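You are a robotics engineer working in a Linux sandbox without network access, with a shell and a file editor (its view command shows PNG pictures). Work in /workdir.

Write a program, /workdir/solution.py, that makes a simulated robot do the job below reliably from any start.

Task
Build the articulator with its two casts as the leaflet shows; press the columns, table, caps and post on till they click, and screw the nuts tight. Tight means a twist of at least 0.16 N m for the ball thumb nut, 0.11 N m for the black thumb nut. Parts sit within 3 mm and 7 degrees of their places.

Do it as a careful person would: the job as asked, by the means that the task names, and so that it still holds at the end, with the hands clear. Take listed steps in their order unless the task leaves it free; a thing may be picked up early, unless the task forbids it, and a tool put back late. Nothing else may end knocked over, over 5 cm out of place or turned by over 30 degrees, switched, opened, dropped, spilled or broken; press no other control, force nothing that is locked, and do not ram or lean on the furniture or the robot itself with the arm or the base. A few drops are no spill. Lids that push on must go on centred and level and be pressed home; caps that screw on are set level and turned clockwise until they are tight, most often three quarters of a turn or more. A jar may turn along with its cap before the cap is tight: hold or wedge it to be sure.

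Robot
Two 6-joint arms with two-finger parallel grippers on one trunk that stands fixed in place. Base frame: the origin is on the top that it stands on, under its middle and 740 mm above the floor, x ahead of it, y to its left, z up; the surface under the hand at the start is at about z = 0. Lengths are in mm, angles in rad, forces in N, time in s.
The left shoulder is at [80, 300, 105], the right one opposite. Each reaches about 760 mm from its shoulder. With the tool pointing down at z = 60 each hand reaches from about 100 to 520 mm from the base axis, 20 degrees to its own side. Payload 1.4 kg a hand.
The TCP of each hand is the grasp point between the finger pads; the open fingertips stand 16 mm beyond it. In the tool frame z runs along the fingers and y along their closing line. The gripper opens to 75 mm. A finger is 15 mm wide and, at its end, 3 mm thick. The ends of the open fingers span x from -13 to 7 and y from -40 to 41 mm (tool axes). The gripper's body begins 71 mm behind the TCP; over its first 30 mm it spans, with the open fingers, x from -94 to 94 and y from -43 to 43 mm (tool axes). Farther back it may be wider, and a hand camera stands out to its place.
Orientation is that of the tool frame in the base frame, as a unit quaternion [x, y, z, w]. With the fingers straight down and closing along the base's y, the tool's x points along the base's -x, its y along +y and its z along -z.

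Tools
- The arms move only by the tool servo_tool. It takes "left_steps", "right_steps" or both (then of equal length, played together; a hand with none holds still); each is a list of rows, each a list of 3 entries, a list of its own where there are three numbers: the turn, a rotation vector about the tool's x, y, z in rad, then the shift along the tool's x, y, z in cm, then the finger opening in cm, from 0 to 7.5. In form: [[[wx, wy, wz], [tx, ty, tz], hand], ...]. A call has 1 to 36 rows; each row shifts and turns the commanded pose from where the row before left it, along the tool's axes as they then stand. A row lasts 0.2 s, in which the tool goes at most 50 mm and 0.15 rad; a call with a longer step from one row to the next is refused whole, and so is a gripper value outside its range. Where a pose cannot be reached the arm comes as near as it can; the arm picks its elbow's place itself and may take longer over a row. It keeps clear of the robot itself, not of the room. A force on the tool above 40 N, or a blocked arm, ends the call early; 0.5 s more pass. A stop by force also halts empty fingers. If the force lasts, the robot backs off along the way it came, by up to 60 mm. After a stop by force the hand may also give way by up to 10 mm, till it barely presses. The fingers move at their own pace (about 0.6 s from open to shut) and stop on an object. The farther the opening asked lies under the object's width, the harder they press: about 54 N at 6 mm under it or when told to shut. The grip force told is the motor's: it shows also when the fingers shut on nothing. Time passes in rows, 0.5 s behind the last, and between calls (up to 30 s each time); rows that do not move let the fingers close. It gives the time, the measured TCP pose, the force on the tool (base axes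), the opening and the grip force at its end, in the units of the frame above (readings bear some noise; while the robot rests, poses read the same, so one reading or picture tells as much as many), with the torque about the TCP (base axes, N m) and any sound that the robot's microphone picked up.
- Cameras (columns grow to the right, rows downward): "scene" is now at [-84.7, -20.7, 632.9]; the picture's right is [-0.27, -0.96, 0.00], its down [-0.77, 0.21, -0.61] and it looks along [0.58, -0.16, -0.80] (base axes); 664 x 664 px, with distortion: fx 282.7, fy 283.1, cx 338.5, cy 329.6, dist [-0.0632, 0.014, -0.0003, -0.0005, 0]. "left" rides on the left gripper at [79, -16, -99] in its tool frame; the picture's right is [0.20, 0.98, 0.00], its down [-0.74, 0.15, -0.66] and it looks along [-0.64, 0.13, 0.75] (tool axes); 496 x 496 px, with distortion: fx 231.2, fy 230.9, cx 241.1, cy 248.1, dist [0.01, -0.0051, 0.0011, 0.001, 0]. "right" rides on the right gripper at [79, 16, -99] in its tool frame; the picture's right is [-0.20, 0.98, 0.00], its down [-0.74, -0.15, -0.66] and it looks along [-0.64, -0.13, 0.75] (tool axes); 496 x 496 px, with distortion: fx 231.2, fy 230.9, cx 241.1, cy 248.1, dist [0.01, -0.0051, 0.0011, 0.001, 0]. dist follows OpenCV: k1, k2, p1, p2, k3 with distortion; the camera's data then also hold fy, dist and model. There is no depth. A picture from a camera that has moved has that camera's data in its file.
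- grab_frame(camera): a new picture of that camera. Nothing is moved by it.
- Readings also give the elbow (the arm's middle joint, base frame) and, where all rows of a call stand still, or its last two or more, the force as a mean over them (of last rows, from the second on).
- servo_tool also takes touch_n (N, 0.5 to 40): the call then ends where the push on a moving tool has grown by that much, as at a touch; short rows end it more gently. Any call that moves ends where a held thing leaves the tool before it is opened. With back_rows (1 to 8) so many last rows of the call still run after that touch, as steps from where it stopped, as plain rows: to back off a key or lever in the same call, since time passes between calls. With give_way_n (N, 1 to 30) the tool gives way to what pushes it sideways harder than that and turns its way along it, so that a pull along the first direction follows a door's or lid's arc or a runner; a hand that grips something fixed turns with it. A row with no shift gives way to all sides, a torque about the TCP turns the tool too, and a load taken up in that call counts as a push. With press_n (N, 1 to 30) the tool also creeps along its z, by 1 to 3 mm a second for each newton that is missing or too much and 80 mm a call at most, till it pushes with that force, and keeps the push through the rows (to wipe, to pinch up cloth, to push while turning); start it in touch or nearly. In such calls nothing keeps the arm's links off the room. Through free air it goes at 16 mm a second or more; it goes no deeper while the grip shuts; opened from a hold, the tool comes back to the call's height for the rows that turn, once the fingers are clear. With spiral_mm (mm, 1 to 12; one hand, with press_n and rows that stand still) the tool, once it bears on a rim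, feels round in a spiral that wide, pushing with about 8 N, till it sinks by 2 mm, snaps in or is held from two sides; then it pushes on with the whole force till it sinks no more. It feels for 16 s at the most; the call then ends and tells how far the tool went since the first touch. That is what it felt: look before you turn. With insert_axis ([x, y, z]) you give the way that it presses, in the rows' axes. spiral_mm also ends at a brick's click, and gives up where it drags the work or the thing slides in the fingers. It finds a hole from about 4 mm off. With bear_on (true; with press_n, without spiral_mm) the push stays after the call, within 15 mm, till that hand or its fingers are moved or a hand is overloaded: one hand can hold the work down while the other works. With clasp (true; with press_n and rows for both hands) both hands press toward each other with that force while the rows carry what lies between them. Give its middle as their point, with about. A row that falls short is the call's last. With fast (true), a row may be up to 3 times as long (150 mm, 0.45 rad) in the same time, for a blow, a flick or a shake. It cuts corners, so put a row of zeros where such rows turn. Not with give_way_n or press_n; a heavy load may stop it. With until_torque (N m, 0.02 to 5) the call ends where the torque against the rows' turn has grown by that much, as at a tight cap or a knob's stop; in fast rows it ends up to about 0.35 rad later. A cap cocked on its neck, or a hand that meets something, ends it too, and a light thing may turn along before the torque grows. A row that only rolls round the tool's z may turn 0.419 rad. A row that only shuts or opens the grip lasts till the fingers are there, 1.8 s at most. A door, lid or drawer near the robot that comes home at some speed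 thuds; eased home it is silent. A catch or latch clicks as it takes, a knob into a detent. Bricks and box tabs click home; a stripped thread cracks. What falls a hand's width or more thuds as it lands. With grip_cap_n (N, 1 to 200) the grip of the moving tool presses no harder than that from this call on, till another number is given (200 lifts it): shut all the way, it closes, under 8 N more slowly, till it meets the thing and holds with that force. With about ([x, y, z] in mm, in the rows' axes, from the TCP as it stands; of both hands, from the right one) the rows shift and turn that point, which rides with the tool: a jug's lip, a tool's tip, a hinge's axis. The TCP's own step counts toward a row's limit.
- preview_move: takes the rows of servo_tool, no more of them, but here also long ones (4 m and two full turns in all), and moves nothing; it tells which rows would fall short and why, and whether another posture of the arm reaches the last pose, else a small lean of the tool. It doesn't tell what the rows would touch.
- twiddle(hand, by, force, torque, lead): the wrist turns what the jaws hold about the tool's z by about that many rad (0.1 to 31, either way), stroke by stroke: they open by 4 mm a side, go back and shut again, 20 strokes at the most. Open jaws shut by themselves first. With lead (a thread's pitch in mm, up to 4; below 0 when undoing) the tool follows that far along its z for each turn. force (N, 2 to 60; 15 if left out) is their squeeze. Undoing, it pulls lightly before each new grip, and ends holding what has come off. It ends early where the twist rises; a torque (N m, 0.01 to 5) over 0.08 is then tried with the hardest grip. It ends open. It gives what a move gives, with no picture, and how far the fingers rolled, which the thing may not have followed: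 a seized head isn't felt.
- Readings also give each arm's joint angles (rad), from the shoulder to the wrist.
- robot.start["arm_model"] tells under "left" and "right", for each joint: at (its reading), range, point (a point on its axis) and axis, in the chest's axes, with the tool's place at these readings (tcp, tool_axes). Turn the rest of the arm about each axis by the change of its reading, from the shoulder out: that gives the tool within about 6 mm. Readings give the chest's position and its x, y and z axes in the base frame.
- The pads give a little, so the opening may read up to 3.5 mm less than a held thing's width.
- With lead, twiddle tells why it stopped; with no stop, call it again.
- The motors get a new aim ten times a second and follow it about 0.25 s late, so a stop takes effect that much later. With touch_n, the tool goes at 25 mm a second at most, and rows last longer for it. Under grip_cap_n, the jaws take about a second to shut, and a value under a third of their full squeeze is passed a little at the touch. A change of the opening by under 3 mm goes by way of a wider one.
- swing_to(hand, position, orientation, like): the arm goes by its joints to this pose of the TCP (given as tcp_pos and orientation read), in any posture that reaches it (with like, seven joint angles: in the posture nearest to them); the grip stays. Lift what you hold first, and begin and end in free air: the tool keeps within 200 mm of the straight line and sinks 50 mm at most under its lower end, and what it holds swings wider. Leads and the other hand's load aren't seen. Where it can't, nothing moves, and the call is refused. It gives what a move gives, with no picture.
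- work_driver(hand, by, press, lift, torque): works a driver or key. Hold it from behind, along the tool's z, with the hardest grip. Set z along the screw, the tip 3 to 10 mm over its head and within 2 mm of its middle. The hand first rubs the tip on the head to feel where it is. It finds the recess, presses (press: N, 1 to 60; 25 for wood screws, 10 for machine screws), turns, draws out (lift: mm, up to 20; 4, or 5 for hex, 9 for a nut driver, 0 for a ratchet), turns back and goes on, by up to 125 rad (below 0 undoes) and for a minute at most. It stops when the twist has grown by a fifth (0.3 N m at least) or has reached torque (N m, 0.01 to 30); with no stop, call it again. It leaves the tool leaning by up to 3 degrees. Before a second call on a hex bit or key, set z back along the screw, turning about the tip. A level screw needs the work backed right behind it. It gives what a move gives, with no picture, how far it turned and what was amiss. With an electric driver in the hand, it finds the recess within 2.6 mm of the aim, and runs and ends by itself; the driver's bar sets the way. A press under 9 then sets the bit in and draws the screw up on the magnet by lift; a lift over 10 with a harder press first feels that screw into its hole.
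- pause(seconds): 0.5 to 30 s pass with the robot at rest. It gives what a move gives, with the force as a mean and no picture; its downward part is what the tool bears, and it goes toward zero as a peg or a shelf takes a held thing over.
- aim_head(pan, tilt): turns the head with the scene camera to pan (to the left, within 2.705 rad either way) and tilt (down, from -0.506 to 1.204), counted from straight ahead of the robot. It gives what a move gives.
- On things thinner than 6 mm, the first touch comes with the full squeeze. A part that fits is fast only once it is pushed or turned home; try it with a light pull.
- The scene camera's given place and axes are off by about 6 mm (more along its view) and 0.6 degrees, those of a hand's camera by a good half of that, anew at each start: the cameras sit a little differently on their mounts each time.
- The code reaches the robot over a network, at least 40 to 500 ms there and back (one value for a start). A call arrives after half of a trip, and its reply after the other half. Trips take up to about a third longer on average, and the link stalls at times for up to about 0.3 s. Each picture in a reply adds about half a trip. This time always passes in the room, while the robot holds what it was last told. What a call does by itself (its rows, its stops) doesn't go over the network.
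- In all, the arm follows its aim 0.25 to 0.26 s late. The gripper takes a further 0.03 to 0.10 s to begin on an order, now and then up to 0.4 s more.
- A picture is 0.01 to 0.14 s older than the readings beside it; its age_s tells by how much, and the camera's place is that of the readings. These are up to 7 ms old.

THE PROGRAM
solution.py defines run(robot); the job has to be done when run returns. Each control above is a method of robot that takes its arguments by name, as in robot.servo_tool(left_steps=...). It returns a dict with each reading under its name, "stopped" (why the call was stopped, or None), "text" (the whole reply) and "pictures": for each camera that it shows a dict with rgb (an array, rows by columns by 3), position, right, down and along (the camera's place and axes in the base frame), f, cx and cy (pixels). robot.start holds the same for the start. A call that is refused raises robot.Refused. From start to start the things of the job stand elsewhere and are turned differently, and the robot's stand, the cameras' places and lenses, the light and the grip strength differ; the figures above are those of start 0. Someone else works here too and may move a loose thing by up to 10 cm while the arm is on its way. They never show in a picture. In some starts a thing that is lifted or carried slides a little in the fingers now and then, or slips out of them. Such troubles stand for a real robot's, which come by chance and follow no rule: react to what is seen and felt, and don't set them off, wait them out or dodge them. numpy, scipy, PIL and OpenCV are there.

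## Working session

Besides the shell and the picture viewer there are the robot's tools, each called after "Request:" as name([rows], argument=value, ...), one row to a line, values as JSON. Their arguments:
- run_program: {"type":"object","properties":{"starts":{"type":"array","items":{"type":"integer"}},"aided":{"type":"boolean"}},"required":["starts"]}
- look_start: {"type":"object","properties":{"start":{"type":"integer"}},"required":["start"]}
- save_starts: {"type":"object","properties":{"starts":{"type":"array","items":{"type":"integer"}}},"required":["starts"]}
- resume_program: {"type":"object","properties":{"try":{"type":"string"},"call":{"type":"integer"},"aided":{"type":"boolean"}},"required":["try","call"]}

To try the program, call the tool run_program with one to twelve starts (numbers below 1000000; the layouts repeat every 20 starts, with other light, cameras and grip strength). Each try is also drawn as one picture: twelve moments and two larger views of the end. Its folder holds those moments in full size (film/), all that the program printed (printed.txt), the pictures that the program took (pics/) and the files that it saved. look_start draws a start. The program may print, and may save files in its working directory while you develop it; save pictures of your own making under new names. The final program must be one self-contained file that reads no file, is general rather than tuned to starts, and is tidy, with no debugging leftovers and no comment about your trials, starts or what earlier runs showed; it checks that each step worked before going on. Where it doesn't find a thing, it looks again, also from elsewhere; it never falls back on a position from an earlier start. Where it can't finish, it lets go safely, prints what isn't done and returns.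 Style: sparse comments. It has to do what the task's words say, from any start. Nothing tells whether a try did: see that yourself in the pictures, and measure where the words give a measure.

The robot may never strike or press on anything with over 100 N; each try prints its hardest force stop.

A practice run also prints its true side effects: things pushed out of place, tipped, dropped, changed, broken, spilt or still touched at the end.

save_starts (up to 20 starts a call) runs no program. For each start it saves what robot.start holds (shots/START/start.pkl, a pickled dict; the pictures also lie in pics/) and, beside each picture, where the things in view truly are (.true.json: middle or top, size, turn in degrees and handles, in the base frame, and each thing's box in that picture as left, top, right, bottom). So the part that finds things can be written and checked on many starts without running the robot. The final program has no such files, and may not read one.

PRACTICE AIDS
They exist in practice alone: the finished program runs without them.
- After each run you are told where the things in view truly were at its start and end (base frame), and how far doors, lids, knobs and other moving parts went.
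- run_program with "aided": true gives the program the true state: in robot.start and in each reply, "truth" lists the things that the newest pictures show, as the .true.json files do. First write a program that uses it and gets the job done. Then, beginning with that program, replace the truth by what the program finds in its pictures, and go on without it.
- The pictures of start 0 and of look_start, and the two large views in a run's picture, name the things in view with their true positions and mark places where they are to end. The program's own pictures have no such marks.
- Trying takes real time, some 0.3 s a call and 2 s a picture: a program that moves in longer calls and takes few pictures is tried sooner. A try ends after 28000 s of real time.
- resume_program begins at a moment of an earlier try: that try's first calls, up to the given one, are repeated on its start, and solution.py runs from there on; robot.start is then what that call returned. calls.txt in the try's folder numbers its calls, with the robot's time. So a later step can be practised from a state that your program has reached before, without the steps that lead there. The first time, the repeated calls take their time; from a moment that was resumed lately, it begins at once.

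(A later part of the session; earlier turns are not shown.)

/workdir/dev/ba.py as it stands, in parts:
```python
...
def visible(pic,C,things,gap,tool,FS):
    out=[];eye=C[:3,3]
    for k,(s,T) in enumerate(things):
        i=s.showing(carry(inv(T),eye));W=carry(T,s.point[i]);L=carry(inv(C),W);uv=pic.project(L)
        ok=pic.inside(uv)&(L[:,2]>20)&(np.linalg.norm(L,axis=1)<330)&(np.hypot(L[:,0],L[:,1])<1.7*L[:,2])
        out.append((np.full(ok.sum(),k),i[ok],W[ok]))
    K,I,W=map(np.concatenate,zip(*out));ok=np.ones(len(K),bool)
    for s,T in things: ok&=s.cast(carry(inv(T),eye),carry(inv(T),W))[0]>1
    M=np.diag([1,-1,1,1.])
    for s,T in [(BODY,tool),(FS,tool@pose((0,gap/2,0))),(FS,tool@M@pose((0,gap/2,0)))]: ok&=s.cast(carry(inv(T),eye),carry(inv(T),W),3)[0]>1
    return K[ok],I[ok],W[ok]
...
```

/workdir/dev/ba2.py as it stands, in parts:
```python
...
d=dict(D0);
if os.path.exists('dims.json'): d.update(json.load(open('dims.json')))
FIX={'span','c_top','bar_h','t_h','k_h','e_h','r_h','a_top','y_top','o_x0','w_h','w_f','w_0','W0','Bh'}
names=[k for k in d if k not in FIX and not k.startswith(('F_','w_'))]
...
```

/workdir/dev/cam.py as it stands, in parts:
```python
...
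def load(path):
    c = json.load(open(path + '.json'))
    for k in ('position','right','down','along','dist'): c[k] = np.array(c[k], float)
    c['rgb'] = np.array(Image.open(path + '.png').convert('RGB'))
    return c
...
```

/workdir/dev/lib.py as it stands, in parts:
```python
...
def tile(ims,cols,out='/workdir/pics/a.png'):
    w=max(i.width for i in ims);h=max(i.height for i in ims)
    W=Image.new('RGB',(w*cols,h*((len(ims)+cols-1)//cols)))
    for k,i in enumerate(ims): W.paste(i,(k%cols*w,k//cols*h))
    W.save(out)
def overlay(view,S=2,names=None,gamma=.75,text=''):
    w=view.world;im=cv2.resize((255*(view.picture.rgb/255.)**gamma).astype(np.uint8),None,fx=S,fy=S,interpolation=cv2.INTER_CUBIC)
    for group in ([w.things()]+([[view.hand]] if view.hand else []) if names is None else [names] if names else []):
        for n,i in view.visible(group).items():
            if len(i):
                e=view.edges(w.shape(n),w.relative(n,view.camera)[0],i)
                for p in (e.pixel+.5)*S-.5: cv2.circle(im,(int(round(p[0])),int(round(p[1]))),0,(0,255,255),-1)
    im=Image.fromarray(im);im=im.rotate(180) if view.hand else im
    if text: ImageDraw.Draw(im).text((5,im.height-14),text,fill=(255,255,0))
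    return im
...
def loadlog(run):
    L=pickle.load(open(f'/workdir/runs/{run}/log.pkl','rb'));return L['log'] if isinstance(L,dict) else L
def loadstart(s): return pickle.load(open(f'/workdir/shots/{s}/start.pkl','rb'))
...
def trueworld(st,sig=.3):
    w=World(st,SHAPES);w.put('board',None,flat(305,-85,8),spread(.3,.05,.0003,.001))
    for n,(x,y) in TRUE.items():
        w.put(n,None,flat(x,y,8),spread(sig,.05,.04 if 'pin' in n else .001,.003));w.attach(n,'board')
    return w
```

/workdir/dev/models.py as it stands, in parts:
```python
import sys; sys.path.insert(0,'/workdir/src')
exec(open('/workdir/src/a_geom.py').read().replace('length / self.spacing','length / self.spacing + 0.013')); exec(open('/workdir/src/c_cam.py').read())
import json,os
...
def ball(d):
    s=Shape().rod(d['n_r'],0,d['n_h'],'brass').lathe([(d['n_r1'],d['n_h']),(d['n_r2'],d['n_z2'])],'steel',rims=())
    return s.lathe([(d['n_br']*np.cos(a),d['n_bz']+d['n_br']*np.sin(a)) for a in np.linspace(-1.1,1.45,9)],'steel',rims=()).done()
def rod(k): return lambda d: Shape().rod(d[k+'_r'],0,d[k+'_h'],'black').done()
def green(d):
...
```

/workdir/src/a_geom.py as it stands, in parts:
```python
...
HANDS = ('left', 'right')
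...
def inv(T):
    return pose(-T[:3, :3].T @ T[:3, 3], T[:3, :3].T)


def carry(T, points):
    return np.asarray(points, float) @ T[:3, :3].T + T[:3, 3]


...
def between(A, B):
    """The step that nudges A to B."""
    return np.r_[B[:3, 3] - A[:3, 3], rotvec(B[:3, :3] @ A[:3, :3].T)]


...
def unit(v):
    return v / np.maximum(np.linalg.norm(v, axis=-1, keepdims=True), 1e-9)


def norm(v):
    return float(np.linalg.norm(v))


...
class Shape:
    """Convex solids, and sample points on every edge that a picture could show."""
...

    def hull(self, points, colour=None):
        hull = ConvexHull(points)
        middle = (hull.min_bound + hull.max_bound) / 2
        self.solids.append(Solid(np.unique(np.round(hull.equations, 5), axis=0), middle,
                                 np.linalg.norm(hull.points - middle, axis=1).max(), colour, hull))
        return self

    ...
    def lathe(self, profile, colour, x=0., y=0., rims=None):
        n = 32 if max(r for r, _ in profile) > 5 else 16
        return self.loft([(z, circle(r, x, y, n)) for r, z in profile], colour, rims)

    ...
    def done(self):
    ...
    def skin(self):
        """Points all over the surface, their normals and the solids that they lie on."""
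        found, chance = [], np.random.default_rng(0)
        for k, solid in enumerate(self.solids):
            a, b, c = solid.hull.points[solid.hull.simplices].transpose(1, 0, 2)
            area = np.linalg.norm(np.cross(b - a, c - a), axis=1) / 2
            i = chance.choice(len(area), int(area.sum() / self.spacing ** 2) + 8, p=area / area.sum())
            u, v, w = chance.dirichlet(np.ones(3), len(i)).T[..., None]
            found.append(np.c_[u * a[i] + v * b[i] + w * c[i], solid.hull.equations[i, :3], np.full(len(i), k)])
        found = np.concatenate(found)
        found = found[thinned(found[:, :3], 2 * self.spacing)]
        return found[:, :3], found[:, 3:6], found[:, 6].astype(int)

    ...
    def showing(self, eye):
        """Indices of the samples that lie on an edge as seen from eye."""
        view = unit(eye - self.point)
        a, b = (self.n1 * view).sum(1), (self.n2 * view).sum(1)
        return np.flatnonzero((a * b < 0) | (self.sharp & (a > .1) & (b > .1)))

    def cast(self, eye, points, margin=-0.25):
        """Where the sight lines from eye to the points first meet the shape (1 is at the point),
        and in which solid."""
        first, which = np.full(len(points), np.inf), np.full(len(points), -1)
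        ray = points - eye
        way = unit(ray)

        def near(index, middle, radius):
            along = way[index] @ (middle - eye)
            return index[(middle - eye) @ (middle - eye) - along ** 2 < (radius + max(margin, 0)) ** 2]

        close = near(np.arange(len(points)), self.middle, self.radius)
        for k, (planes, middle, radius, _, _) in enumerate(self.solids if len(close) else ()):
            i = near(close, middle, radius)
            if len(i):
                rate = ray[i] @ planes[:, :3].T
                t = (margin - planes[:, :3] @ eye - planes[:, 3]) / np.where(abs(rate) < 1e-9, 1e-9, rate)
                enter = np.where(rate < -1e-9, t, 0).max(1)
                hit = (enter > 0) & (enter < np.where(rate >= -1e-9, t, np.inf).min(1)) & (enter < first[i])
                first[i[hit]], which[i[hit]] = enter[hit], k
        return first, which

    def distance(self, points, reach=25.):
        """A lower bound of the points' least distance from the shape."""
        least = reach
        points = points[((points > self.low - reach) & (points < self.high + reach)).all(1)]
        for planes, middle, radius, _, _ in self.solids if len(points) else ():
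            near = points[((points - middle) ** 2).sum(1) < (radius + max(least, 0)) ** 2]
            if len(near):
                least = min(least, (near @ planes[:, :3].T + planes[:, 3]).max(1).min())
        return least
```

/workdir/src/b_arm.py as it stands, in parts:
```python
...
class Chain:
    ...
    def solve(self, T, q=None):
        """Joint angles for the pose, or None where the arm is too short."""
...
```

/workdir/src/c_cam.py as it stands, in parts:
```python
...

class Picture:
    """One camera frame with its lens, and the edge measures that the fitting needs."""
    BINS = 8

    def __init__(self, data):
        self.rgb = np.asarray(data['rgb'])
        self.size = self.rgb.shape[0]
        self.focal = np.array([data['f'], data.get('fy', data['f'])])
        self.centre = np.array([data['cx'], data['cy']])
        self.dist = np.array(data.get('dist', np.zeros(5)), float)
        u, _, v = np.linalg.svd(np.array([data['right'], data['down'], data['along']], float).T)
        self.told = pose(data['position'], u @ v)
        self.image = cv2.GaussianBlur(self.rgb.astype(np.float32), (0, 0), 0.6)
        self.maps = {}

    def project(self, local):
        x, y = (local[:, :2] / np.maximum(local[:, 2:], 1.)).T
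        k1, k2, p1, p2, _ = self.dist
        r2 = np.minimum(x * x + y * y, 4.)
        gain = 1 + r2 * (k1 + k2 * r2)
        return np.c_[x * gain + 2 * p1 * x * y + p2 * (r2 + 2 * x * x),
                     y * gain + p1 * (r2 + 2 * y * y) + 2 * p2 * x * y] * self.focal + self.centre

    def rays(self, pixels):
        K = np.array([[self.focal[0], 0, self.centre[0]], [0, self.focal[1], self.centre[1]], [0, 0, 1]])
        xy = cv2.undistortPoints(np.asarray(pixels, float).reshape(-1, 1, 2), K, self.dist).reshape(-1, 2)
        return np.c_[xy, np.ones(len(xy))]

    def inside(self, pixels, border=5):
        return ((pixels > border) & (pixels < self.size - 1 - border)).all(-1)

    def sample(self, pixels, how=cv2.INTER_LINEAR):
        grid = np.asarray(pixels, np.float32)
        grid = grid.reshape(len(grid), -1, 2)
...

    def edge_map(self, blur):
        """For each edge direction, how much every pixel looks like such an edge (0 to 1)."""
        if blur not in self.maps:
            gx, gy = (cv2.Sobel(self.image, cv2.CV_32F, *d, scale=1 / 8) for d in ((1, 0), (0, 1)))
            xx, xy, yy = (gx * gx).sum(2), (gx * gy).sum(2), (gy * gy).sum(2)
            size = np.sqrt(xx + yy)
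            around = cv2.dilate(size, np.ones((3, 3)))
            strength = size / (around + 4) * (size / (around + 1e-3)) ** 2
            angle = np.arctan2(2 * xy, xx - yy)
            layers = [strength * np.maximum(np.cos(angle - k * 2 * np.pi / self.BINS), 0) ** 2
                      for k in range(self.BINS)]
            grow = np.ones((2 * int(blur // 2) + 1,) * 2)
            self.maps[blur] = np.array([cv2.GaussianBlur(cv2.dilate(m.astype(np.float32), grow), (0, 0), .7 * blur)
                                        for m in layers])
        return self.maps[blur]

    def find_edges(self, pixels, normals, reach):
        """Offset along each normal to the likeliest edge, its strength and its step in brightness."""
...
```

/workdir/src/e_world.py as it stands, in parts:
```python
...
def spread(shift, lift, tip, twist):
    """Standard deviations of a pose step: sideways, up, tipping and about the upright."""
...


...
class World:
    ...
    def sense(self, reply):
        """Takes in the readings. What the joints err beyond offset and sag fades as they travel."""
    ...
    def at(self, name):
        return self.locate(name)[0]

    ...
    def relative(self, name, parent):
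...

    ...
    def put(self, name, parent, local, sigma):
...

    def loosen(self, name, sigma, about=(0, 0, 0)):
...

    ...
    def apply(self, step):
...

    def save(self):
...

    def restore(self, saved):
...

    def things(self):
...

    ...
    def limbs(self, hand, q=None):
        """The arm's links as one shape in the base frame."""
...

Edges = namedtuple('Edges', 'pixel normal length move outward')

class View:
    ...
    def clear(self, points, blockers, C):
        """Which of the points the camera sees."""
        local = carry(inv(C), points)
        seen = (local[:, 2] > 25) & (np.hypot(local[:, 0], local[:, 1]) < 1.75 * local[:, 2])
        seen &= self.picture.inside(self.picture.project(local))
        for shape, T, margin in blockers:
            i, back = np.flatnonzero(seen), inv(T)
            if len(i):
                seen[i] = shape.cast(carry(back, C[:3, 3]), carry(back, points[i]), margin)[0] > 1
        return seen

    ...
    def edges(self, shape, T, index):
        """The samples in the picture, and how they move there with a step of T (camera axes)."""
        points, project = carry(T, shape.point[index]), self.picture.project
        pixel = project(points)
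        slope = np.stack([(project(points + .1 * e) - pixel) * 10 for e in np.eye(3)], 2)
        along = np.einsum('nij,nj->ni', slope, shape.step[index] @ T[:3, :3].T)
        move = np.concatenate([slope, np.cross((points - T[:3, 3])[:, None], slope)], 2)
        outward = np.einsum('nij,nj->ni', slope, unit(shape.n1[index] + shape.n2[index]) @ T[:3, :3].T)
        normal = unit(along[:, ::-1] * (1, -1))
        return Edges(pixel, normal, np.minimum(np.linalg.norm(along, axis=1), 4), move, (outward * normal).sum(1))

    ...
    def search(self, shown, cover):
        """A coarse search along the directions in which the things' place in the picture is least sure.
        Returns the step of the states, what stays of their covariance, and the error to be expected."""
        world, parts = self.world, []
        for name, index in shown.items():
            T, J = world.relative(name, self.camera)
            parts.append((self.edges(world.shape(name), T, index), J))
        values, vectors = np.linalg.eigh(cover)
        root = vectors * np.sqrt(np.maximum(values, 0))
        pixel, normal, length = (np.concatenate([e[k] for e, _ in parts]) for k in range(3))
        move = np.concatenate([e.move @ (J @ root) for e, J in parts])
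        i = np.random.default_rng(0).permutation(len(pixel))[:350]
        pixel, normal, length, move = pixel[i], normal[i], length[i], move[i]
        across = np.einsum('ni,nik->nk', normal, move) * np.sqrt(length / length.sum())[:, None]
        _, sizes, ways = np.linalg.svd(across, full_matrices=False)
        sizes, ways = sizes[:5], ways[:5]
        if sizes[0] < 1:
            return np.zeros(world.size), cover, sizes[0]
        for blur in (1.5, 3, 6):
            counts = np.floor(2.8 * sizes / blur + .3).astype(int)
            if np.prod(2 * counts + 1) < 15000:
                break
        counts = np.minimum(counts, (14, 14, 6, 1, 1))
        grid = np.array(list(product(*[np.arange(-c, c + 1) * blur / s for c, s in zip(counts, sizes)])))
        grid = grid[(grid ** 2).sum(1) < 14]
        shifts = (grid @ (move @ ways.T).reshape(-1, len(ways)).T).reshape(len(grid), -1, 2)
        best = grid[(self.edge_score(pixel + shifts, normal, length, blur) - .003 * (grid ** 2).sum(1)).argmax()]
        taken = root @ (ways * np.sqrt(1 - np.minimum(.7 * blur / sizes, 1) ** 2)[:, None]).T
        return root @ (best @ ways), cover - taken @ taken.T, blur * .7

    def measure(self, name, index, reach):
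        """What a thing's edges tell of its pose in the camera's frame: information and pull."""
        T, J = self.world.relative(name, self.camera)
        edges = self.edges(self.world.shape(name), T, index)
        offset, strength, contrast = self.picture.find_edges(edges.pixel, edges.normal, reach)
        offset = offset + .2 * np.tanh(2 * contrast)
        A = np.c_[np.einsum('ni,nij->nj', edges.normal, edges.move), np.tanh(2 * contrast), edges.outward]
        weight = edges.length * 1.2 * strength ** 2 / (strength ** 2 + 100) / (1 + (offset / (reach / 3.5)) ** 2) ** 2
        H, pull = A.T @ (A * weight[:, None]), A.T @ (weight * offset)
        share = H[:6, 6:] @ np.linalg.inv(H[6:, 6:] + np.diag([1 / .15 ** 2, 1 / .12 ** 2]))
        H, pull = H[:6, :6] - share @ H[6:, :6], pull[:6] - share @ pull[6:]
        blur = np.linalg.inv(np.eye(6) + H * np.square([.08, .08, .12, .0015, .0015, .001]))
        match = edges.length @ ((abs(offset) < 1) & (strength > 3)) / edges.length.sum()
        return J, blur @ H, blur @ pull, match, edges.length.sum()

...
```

```bash
cd /workdir/src; python3 - <<'E'
s=open('c_cam.py').read()
s=s.replace('''class Picture:
''','''# Redness and yellowness with their spreads, and the range of brightness, in the light that makes the board BOARD_COLOUR.
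TINTS = {'black': (1, -1.5, 2.2, 3, 0, 62), 'blue': (-10, -40, 5, 11, 10, 110), 'board': (-3, -9, 2.2, 3, 35, 110),
         'brass': (6, 17, 4, 8, 18, 170), 'green': (-24, 8, 7, 4.5, 20, 170), 'orange': (20, 25, 6, 7, 35, 180),
         'pink': (27, 7, 7, 4.5, 25, 160), 'red': (37, 18, 11, 6.5, 10, 140), 'sand': (4, 12, 2.5, 4, 55, 200),
         'sky': (-3, -6, 3, 5, 30, 180), 'steel': (0, -2.5, 3, 3.5, 45, 300), 'teal': (-25, -15, 8, 4.5, 25, 180),
         'white': (0, -1, 2.5, 3.5, 62, 300), 'wood': (7.5, 11, 2.2, 3.5, 40, 150), 'yellow': (6, 31, 4, 8, 50, 190)}
BOARD_COLOUR = np.array([62., 70., 88.])


class Picture:
''')
s=s.replace("        self.maps = {}\n","        self.gain, self.maps = 125 / np.median(self.image.reshape(-1, 3), axis=0), {}\n")
s=s.replace('''    def edge_map(self, blur):''','''    def cells(self, pixels):
        u, v = np.moveaxis(np.clip(pixels + .5, 0, self.size - 1).astype(np.int32), -1, 0)
        return v * self.size + u

    @cached_property
    def hues(self):
        r, g, b = (self.image * self.gain.astype(np.float32)).reshape(-1, 3).T
        total = r + g + b
        return 100 * (r - g) / (total + 30), 50 * (r + g - 2 * b) / (total + 30), total / 3

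    def tint(self, colour):
        """How well every pixel fits a colour (0 to 1)."""
        if colour not in self.maps:
            (a, b, light), (a0, b0, da, db, dark, bright) = self.hues, TINTS[colour]
            off = ((a - a0) / da) ** 2 + ((b - b0) / db) ** 2 + (np.maximum(np.maximum(dark - light, light - bright), 0) / 8) ** 2
            self.maps[colour] = 1 / (1 + (off / 3) ** 2)
        return self.maps[colour]

    def tint_score(self, pixels, colours):
        cells = self.cells(pixels)
        return sum(self.tint(c)[cells[..., colours == c]].sum(-1) for c in set(colours)) / max(len(colours), 1)

    def edge_score(self, pixels, normals, weights, blur):
        bins = np.rint(np.arctan2(normals[..., 1], normals[..., 0]) / np.pi * self.BINS).astype(np.int32) % self.BINS
        return self.edge_map(blur).ravel()[bins * self.size ** 2 + self.cells(pixels)] @ (weights / weights.sum())

    def edge_map(self, blur):''')
s=s.replace('''        x, y = (local[:, :2] / np.maximum(local[:, 2:], 1.)).T
''','''        x, y = np.moveaxis(local[..., :2] / np.maximum(local[..., 2:], 1.), -1, 0)
''').replace('''        return np.c_[x * gain + 2 * p1 * x * y + p2 * (r2 + 2 * x * x),
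                     y * gain + p1 * (r2 + 2 * y * y) + 2 * p2 * x * y] * self.focal + self.centre
''','''        return np.stack([x * gain + 2 * p1 * x * y + p2 * (r2 + 2 * x * x),
                         y * gain + p1 * (r2 + 2 * y * y) + 2 * p2 * x * y], -1) * self.focal + self.centre
''')
a=s.index("    def rays(");b=s.index("    def inside(")
s=s[:a]+s[b:]
open('c_cam.py','w').write(s)
s=open('a_geom.py').read()
s=s.replace('''"""Points all over the surface, their normals and the solids that they lie on."""''','''"""Points all over the surface, their normals and their colours."""''')
s=s.replace("return found[:, :3], found[:, 3:6], found[:, 6].astype(int)","return found[:, :3], found[:, 3:6], np.array([s.colour for s in self.solids])[found[:, 6].astype(int)]")
s=s.replace("def hull(self, points, colour=None)","def hull(self, points, colour='black')")
s=s.replace('''        """Where the sight lines from eye to the points first meet the shape (1 is at the point),
        and in which solid."""
        first, which = np.full(len(points), np.inf), np.full(len(points), -1)
        ray''','''        """Which of the points the shape hides from eye."""
        hidden = np.zeros(len(points), bool)
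        ray''').replace("def cast(","def hides(")
s=s.replace("for k, (planes, middle, radius, _, _) in enumerate(self.solids if len(close) else ()):","for planes, middle, radius, _, _ in self.solids if len(close) else ():")
a=s.index("                hit = (enter > 0)");b=s.index("    def distance(")
s=s[:a]+"                hidden[i] |= (enter > 0) & (enter < np.where(rate >= -1e-9, t, 1).min(1, initial=1))\n        return hidden\n\n"+s[b:]
open('a_geom.py','w').write(s)
s=open('e_world.py').read()
s=s[:s.index("\n\nEdges = ")]+"\n"
open('e_world.py','w').write(s.rstrip()+"\n")
E
cat > f_view.py <<'E'


# ---------------------------------------------------------------- fitting pictures

Edges = namedtuple('Edges', 'pixel normal length move outward')
Match = namedtuple('Match', 'edge length tint share')


def weighted(matches):
    matches = list(matches)
    return sum(m.edge * m.length for m in matches) / max(sum(m.length for m in matches), 1)


class View:
    """Fits the things to one picture and so corrects the world."""

    def __init__(self, world, camera, data):
        self.world, self.picture, self.hand = world, Picture(data), camera if camera in HANDS else None
        self.camera = camera + ' camera' if self.hand else camera
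        if not world.nodes[self.camera].known:
            world.put(camera, None, self.picture.told, (3, 3, 3, .005, .005, .005))
        self.arms = [(world.limbs(hand), np.eye(4), 5) for hand in HANDS if hand != camera]
        if world.nodes['board'].known:
            points = carry(world.at('board'), BOARD.skin[0][BOARD.skin[1][:, 2] > .9][::4])
            points = points[self.clear(points)]
            if len(points) > 12:
                self.picture.gain = BOARD_COLOUR / np.median(self.picture.sample(self.pixels(points)), axis=0)

    def pixels(self, points):
        return self.picture.project(carry(inv(self.world.at(self.camera)), points))

    def clear(self, points, without=None):
        """Which of the points the camera sees."""
        world, C = self.world, self.world.at(self.camera)
        local = carry(inv(C), points)
        seen = (local[:, 2] > 25) & (np.hypot(local[:, 0], local[:, 1]) < 1.75 * local[:, 2])
        seen &= self.picture.inside(self.picture.project(local))
        blockers = [(world.shape(n), world.at(n), -.25) for n in world.things() if n not in ('board', without)]
        blockers += [(world.shape(h), world.at(h), 1.2 if h == self.hand else 8) for h in HANDS if h != without]
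        for shape, T, margin in blockers + self.arms:
            i, back = np.flatnonzero(seen), inv(T)
            if len(i):
                seen[i] = ~shape.hides(carry(back, C[:3, 3]), carry(back, points[i]), margin)
        return seen

    def visible(self, names):
        """For each thing the edge samples and skin samples that should show, and their share of all."""
        world, eye, samples, points = self.world, self.world.at(self.camera)[:3, 3], [], []
        for name in names:
            T, shape = world.at(name), world.shape(name)
            near = carry(inv(T), eye)
            skin = np.flatnonzero((unit(near - shape.skin[0]) * shape.skin[1]).sum(1) > .35)
            samples += [shape.showing(near), skin[:0] if name in HANDS + ('board',) else skin[::len(skin) // 120 + 1]]
            points += [carry(T, shape.point[samples[-2]]), carry(T, shape.skin[0][samples[-1]])]
        seen = self.clear(np.concatenate(points), self.hand if self.hand in names else None)
        seen = np.split(seen, np.cumsum([len(i) for i in samples]))
        return {name: (samples[2 * k][seen[2 * k]], samples[2 * k + 1][seen[2 * k + 1]], seen[2 * k].mean())
                for k, name in enumerate(names) if seen[2 * k].sum() >= 12}

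    def motion(self, T, local):
        """Pixels of a thing's points, and how they move with a step of its pose T (camera axes)."""
        points = carry(T, local)
        pixel = self.picture.project(points)
        slope = (self.picture.project(points[:, None] + .1 * np.eye(3)) - pixel[:, None]).transpose(0, 2, 1) * 10
        return pixel, np.concatenate([slope, np.cross((points - T[:3, 3])[:, None], slope)], 2)

    def edges(self, shape, T, index):
        pixel, move = self.motion(T, shape.point[index])
        along, outward = (np.einsum('nij,nj->ni', move[:, :, :3], v @ T[:3, :3].T)
                          for v in (shape.step[index], unit(shape.n1[index] + shape.n2[index])))
        normal = unit(along[:, ::-1] * (1, -1))
        return Edges(pixel, normal, np.minimum(np.linalg.norm(along, axis=1), 4), move, (outward * normal).sum(1))

    def search(self, shown, cover, chance):
        """A beam search along the directions in which the things' place in the picture is least sure.
        Returns the step of the states and what stays of their covariance, or None where they are sure."""
        world, lines, skins = self.world, [], []
        values, vectors = np.linalg.eigh(cover)
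        root = vectors * np.sqrt(np.maximum(values, 0))
        for name, (index, skin, _) in shown.items():
            (T, J), shape = world.relative(name, self.camera), world.shape(name)
            edges, (spots, shift) = self.edges(shape, T, index), self.motion(T, shape.skin[0][skin])
            lines.append((edges.pixel, edges.normal, edges.length, edges.move @ (J @ root)))
            skins.append((spots, shape.skin[2][skin], shift @ (J @ root)))
        lines, skins = ([np.concatenate(c) for c in zip(*rows)] for rows in (lines, skins))
        pixel, normal, length, move = (c[np.random.default_rng(0).permutation(len(c))[:300]] for c in lines)
        spots, colours, shift = (c[np.random.default_rng(0).permutation(len(c))[:120]] for c in skins)
        across = np.einsum('ni,nik->nk', normal, move) * np.sqrt(length / length.sum())[:, None]
        sizes, ways = (part[:7] for part in np.linalg.svd(across, full_matrices=False)[1:])
        if sizes[0] < .9:
            return None
        move, shift = ((m @ ways.T).reshape(-1, len(ways)).T.astype(np.float32) for m in (move, shift))
        best, width = np.zeros((1, len(ways))), np.full(len(ways), 1.1)
        for blur, keep in ((6, 200), (6, 200), (3, 150), (3, 100), (1.5, 40), (1.5, 10), (1.5, 1)):
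            if sizes[0] > 1.2 * blur or blur < 2:
                count = int(np.clip(np.prod(np.maximum(3 * sizes / blur, 1)) * 6, 300, 3500))
                trials = np.r_[best, best[chance.integers(len(best), size=count)] + chance.normal(size=(count, len(ways))) * width]
                score = self.picture.edge_score(pixel + (trials @ move).reshape(len(trials), -1, 2), normal, length, blur)
                score += .4 * self.picture.tint_score(spots + (trials @ shift).reshape(len(trials), -1, 2), colours)
                best = trials[np.argsort(.003 * (trials ** 2).sum(1) - score)[:keep]]
                width = np.minimum(.45 * blur / np.maximum(sizes, 1e-6), .5)
        left = np.minimum((.1 * sizes[0] + .5) / np.maximum(sizes, 1e-6), 1)
        taken = root @ (ways * np.sqrt(1 - left ** 2)[:, None]).T
        return root @ (best[0] @ ways), cover - taken @ taken.T

    def measure(self, name, shown, reach):
        """What a thing's edges tell of its pose in the camera's frame: information and pull."""
        (T, J), shape, (index, skin, share) = self.world.relative(name, self.camera), self.world.shape(name), shown
        edges = self.edges(shape, T, index)
        offset, strength, contrast = self.picture.find_edges(edges.pixel, edges.normal, reach)
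        offset = offset + .2 * np.tanh(2 * contrast)
        A = np.c_[np.einsum('ni,nij->nj', edges.normal, edges.move), np.tanh(2 * contrast), edges.outward]
        weight = edges.length * 1.2 * strength ** 2 / (strength ** 2 + 100) / (1 + (offset / (reach / 3.5)) ** 2) ** 2
        H, pull = A.T @ (A * weight[:, None]), A.T @ (weight * offset)
        biases = H[:6, 6:] @ np.linalg.inv(H[6:, 6:] + np.diag([1 / .15 ** 2, 1 / .12 ** 2]))
        H, pull = H[:6, :6] - biases @ H[6:, :6], pull[:6] - biases @ pull[6:]
        flaws = np.linalg.inv(np.eye(6) + H * np.square([.1, .1, .15, .002, .002, .0012]))
        length = edges.length.sum() + 1e-6
        tint = self.picture.tint_score(self.picture.project(carry(T, shape.skin[0][skin])), shape.skin[2][skin])
        match = Match(edges.length @ ((abs(offset) < 1) & (strength > 3)) / length, length, tint if len(skin) else 1., share)
        return J, flaws @ H, flaws @ pull, match

    def fit(self, names, boldness=1.5, seed=0):
        """Updates the world with these things' edges, and returns how well each matched."""
        world, total, chance = self.world, np.zeros(self.world.size), np.random.default_rng(seed)
        rough, shown = world.cover * boldness, self.visible(names)
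        for _ in range(2):
            found = self.search(shown, rough, chance) if shown else None
            if found is None:
                break
            step, rough = found
            world.apply(step)
            total += step
            shown = self.visible(names)
        if not shown:
            return {}
        for reach in (3.5, 3, 2.5, 2, 2):
            found = {name: self.measure(name, samples, reach) for name, samples in shown.items()}
            J = np.concatenate([f[0] for f in found.values()])
            HJ = np.concatenate([f[1] @ f[0] for f in found.values()])
            pull = np.concatenate([f[2] for f in found.values()])
            reachable = world.cover @ J.T
            gain = np.linalg.solve((np.eye(len(J)) + HJ @ reachable).T, reachable.T).T
            step = gain @ (pull + HJ @ total) - total
            world.apply(step)
            total += step
        cover = world.cover - gain @ HJ @ world.cover
        world.cover = (cover + cover.T) / 2
        return {name: f[3] for name, f in found.items()}

    def best_fit(self, names, good=.8, least=.6, tries=(1.5, 3, 8)):
        """Fits more boldly till the match is good. A poor match leaves the world as it was."""
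        before, best = self.world.save(), None
        for seed, boldness in enumerate(tries):
            self.world.restore(before)
            matches = self.fit(names, boldness, seed)
            if best is None or weighted(matches.values()) > best[0] + .02:
                best = weighted(matches.values()), matches, self.world.save()
            if best[0] >= good or not matches:
                break
        self.world.restore(best[2] if best[0] >= least else before)
        return best[1]
E
cd ../dev; python3 - <<'E'
s=open('lib.py').read()
s=s.replace("for n,i in view.visible(group).items():","for n,(i,_,_) in view.visible(group).items():")
open('lib.py','w').write(s)
E
cat > t5.py <<'E'
from lib import *
ALL={}
for run,s,n in (('005_start2',2,25),('007_start7',7,36)):
    st=loadstart(s);w=trueworld(st);res=[];t=time.time()
    names=[n for n in w.things() if 'pin' not in n and (n!='upper frame' or run!='007_start2')]
    for cam in HANDS: View(w,cam,st['pictures'][cam]).fit([cam])
    for j,l in enumerate(loadlog(run)[:n]):
        w.sense(l['last']);v=View(w,l['h'],l['pic']);C0=w.at(v.camera);r=v.best_fit(names);m=weighted(r.values())
        for k,x in r.items(): ALL.setdefault(k,[]).append(x)
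        e=between(C0@inv(w.nodes[v.camera].local),w.at(v.hand));res.append(f'{m:.2f}/{norm(e[:3]):.1f}')
    print(' '.join(res),(time.time()-t)/n)
for k,x in ALL.items():
    x=np.array([m for m in x if m.length>50]);print(k,len(x),np.percentile(x[:,0],(0,20,50)),np.percentile(x[:,2],(0,20,50)))
res=[]
for s in range(20):
    st=loadstart(s);w=trueworld(st);w.loosen('board',spread(5,2,.005,.015))
    for cam in ('scene',)+HANDS:
        v=View(w,cam,st['pictures'][cam])
        if v.hand: v.fit([cam])
        r=v.best_fit([n for n in w.things() if 'incisal pin' not in n]);res.append(f'{weighted(r.values()):.2f}')
    res.append('|')
print(' '.join(res))
E
time python3 t5.py
```

```text
0.95/6.3 0.94/1.3 0.96/0.7 0.93/0.3 0.89/1.4 0.88/0.6 0.88/1.6 0.89/0.2 0.83/1.2 0.93/1.6 0.96/0.2 0.94/0.5 0.84/0.8 0.93/0.5 0.94/0.7 0.96/0.7 0.92/0.1 0.95/0.5 0.98/0.6 0.93/0.9 0.97/0.5 0.95/0.5 0.93/0.5 0.98/1.2 0.97/1.0 0.9384048843383789
0.88/4.9 0.86/1.2 0.91/1.1 0.85/1.4 0.94/0.4 0.93/1.3 0.96/1.7 0.94/1.4 0.92/1.1 0.93/0.6 0.94/0.9 0.00/0.0 0.96/1.0 0.86/0.4 0.87/0.5 0.95/1.1 0.92/0.5 0.95/2.4 0.89/2.0 0.90/1.2 0.91/0.5 0.93/0.4 0.95/1.3 0.93/1.1 0.87/0.5 0.90/1.2 0.95/0.3 0.90/1.2 0.90/1.0 0.83/0.8 0.96/1.5 0.93/0.6 0.95/0.5 0.90/0.9 0.92/1.2 0.90/1.3 0.8617484370867411
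board 60 [0.31 0.96 1.  ] [1. 1. 1.]
rack 30 [0.83 0.97 0.99] [0.79 0.87 0.92]
base 35 [0.59 0.83 0.9 ] [0.39 0.74 0.86]
black nut 23 [0.67 0.82 0.91] [0.68 0.83 0.86]
red cap 22 [0.12 0.62 0.71] [0.57 0.75 0.82]
green plate 23 [0.84 0.97 0.98] [0.54 0.86 0.91]
lower cast 23 [0.76 0.94 0.97] [0.69 0.8  0.92]
wax bite 33 [0.88 0.98 0.99] [0.65 0.85 0.87]
orange plate 28 [0.84 0.92 0.96] [0.65 0.78 0.82]
upper frame 31 [0.84 0.91 0.95] [0.54 0.82 0.88]
cross bar 19 [0.67 0.85 0.99] [0.73 0.89 0.96]
red column 17 [0.85 0.91 0.94] [0.48 0.6  0.63]
first teal cap 14 [0.45 0.68 0.86] [0.35 0.76 0.91]
second teal cap 10 [0.77 0.85 0.93] [0.83 0.92 0.95]
upper cast 20 [0.71 0.89 0.97] [0.54 0.91 0.97]
blue column 12 [0.87 0.9  0.93] [0.83 0.84 0.88]
first ball nut 16 [0.72 0.85 0.88] [0.66 0.75 0.8 ]
second ball nut 12 [0.7  0.87 0.91] [0.75 0.79 0.82]
incisal table 16 [0.56 0.78 0.86] [0.57 0.82 0.84]
post 14 [0.85 0.88 0.94] [0.83 0.9  0.97]
0.90 0.87 0.96 | 0.95 0.87 0.95 | 0.93 0.84 0.96 | 0.93 0.88 0.97 | 0.93 0.85 0.97 | 0.93 0.85 0.96 | 0.93 0.86 0.97 | 0.94 0.86 0.96 | 0.92 0.87 0.97 | 0.95 0.89 0.97 | 0.93 0.87 0.96 | 0.89 0.87 0.96 | 0.94 0.87 0.94 | 0.93 0.88 0.96 | 0.94 0.86 0.97 | 0.96 0.87 0.96 | 0.93 0.88 0.96 | 0.93 0.85 0.95 | 0.94 0.88 0.95 | 0.93 0.87 0.96 |
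real	2m23.228s
user	2m12.523s
sys	0m5.845s
```

```bash
cd /workdir/dev; cat > t8.py <<'E'
from lib import *
best={}
want=['red cap','first teal cap','incisal table','black nut','first ball nut','post']
for run,s,n in (('007_start2',2,36),('007_start7',7,36)):
    st=loadstart(s);w=trueworld(st,.05)
    names=[n for n in w.things() if 'pin' not in n and n!='upper frame']
    for cam in HANDS: View(w,cam,st['pictures'][cam]).fit([cam])
    for j,l in enumerate(loadlog(run)[:n]):
        w.sense(l['last']);v=View(w,l['h'],l['pic']);r=v.best_fit(names)
        for k in want:
            if k in r and r[k].share>.8 and r[k].length>best.get((s,k),(0,))[0]:
                u=v.pixels([carry(w.at(k),w.shape(k).middle)])[0];x,y=((495.5-u)*5).astype(int)
                best[s,k]=r[k].length,overlay(v,5,[k]).crop((x-160,y-160,x+160,y+160))
tile([best[s,k][1] for s in (2,7) for k in want],6)
E
python3 t8.py
```

```text
(no output)
```

View /workdir/pics/a.png

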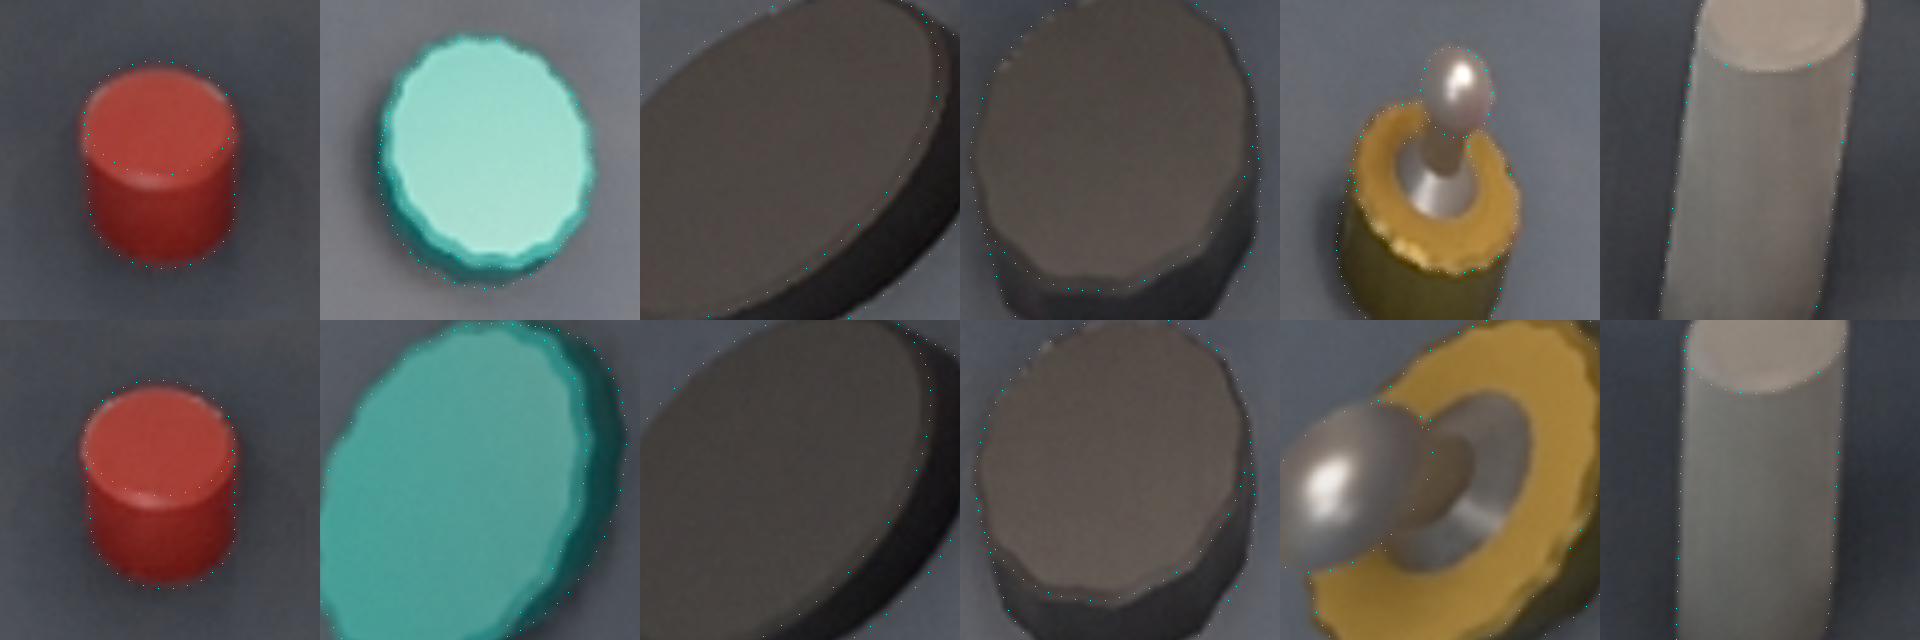

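```bash
cd /workdir/dev; export OMP_NUM_THREADS=1 OPENBLAS_NUM_THREADS=1; python3 - <<'E'
import json
s=open('models.py').read()
s=s.replace("def rod(k): return lambda d: Shape().rod(d[k+'_r'],0,d[k+'_h'],'black').done()","D0.update(t_q=.7,k_q=.5,e_q=1.,r_q=.7,p_q=.4,n_q=.5,n_z1=16.5)\ndef knob(d,k): return Shape().lathe([(d[k+'_r'],0),(d[k+'_r'],d[k+'_h']-d[k+'_q']),(d[k+'_r']-d[k+'_q'],d[k+'_h'])],'black',rims=(0,2))\ndef rod(k): return lambda d: knob(d,k).done()")
s=s.replace("Shape().rod(d['n_r'],0,d['n_h'],'brass').lathe([(d['n_r1'],d['n_h']),(d['n_r2'],d['n_z2'])],'steel',rims=())","knob(d,'n').lathe([(d['n_r1'],d['n_h']),(d['n_r2'],d['n_z1'])],'steel',rims=(0,)).rod(d['n_r2'],d['n_z1'],23.2,'steel',rims=())")
s=s.replace("from","from",1)
open('models.py','w').write(s)
d=json.load(open('dims.json'));d.update(r_h=12.2,r_r=8.9,e_r=11.2,n_r2=2.6,n_r1=5.8,n_h=13);json.dump(d,open('dims.json','w'))
s=open('ba2.py').read().replace("'t_h','k_h','e_h','r_h',","'n_z2',");open('ba2.py','w').write(s)
s=open('ba.py').read().replace("ok&=s.cast(carry(inv(T),eye),carry(inv(T),W))[0]>1","ok&=~s.hides(carry(inv(T),eye),carry(inv(T),W))").replace("ok&=s.cast(carry(inv(T),eye),carry(inv(T),W),3)[0]>1","ok&=~s.hides(carry(inv(T),eye),carry(inv(T),W),3)");open('ba.py','w').write(s)
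E
python3 ba2.py "(3,2.5,2.5,2,2,2,2,2)" 0 | tail -n 7 | head -n 3 | sed 's/o_y0.*y_r=/ ... y_r=/'
```

```text
7 inl 0.821 med 0.183 bias [-0.18]
b_h=17.21 b_x=21.22 b_y=74.83 b_r=8.60 b_w0=45.67 b_x1=-79.58? b_w1=35.89 b_x2=-135.05 b_w2=20.00 b_disc=14.52 b_pr=3.98 b_ph=13.63 b_p1=-41.68 b_p2=-75.66 b_p3=-117.68 b_r1=3.66 b_r2=2.59 b_r3=3.02 b_h1=7.35 b_h2=7.76 b_h3=8.69 c_r=9.29 c_h=66.60 c_sr=3.11 bar_x=10.86 bar_y=67.82 bar_r=6.07 bar_o=3.60 bar_i=3.60 bar_iy=27.97 n_r=11.66 n_h=12.57 n_r1=5.39 n_r2=2.94 n_br=5.02 n_bz=27.38 t_r=15.90 t_h=11.71 k_r=14.61 k_h=13.64 e_r=11.05 e_h=11.86 r_r=8.86 r_h=11.89 p_r=7.47 p_h=32.84  ... y_r=6.88 y_z=40.88 y_sr=2.33 k_x=12.02 k_y=55.03 k_z=33.94 k_c=3.45 t_q=0.98 k_q=0.76 e_q=0.63 r_q=-0.10 p_q=0.00 n_q=0.05 n_z1=16.03? W1=24.47 W2=13.70 W3=-11.97 W4=-14.79 W5=-15.95 Ww=7.85 Wh=10.94 Bx=149.49 By=349.54 Br=12.12?
[('base', 309.9, -84.9, -0.0, 0.28), ('column', 420.0, 155.0, -0.0, 0.13), ('column', 420.0, 220.0, -0.0, 0.15), ('bar', 230.0, 55.0, 0.0, 0.12), ('ball', 360.0, 155.0, -0.0, 0.32), ('ball', 360.0, 220.0, -0.0, 0.27), ('table', 300.0, 155.0, 0.0, 0.25), ('nut', 405.0, -50.0, 0.0, 0.27), ('teal', 240.0, 160.0, -0.0, 0.36), ('teal', 240.0, 220.0, 0.0, 0.35), ('cap', 405.0, -110.0, -0.0, 0.22), ('post', 300.0, 220.0, 0.0, 0.15), ('green', 225.0, -200.0, -0.0, 0.13), ('lower', 230.0, -297.0, 0.0, 0.21), ('upper', 230.0, -394.0, 0.0, 0.13), ('wax', 326.0, 60.0, 0.0, 0.13), ('orange', 320.0, -240.0, -0.0, 0.15), ('frame', 429.7, -360.0, -0.0, 0.16), ('lock', 415.0, -170.0, -0.0, 0.34), ('lock', 415.0, -210.0, 0.0, 0.3), ('rack', 415.0, -210.0, -0.0, 0.11), ('board', 304.7, -85.0, 0.0, 0.13)]
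```

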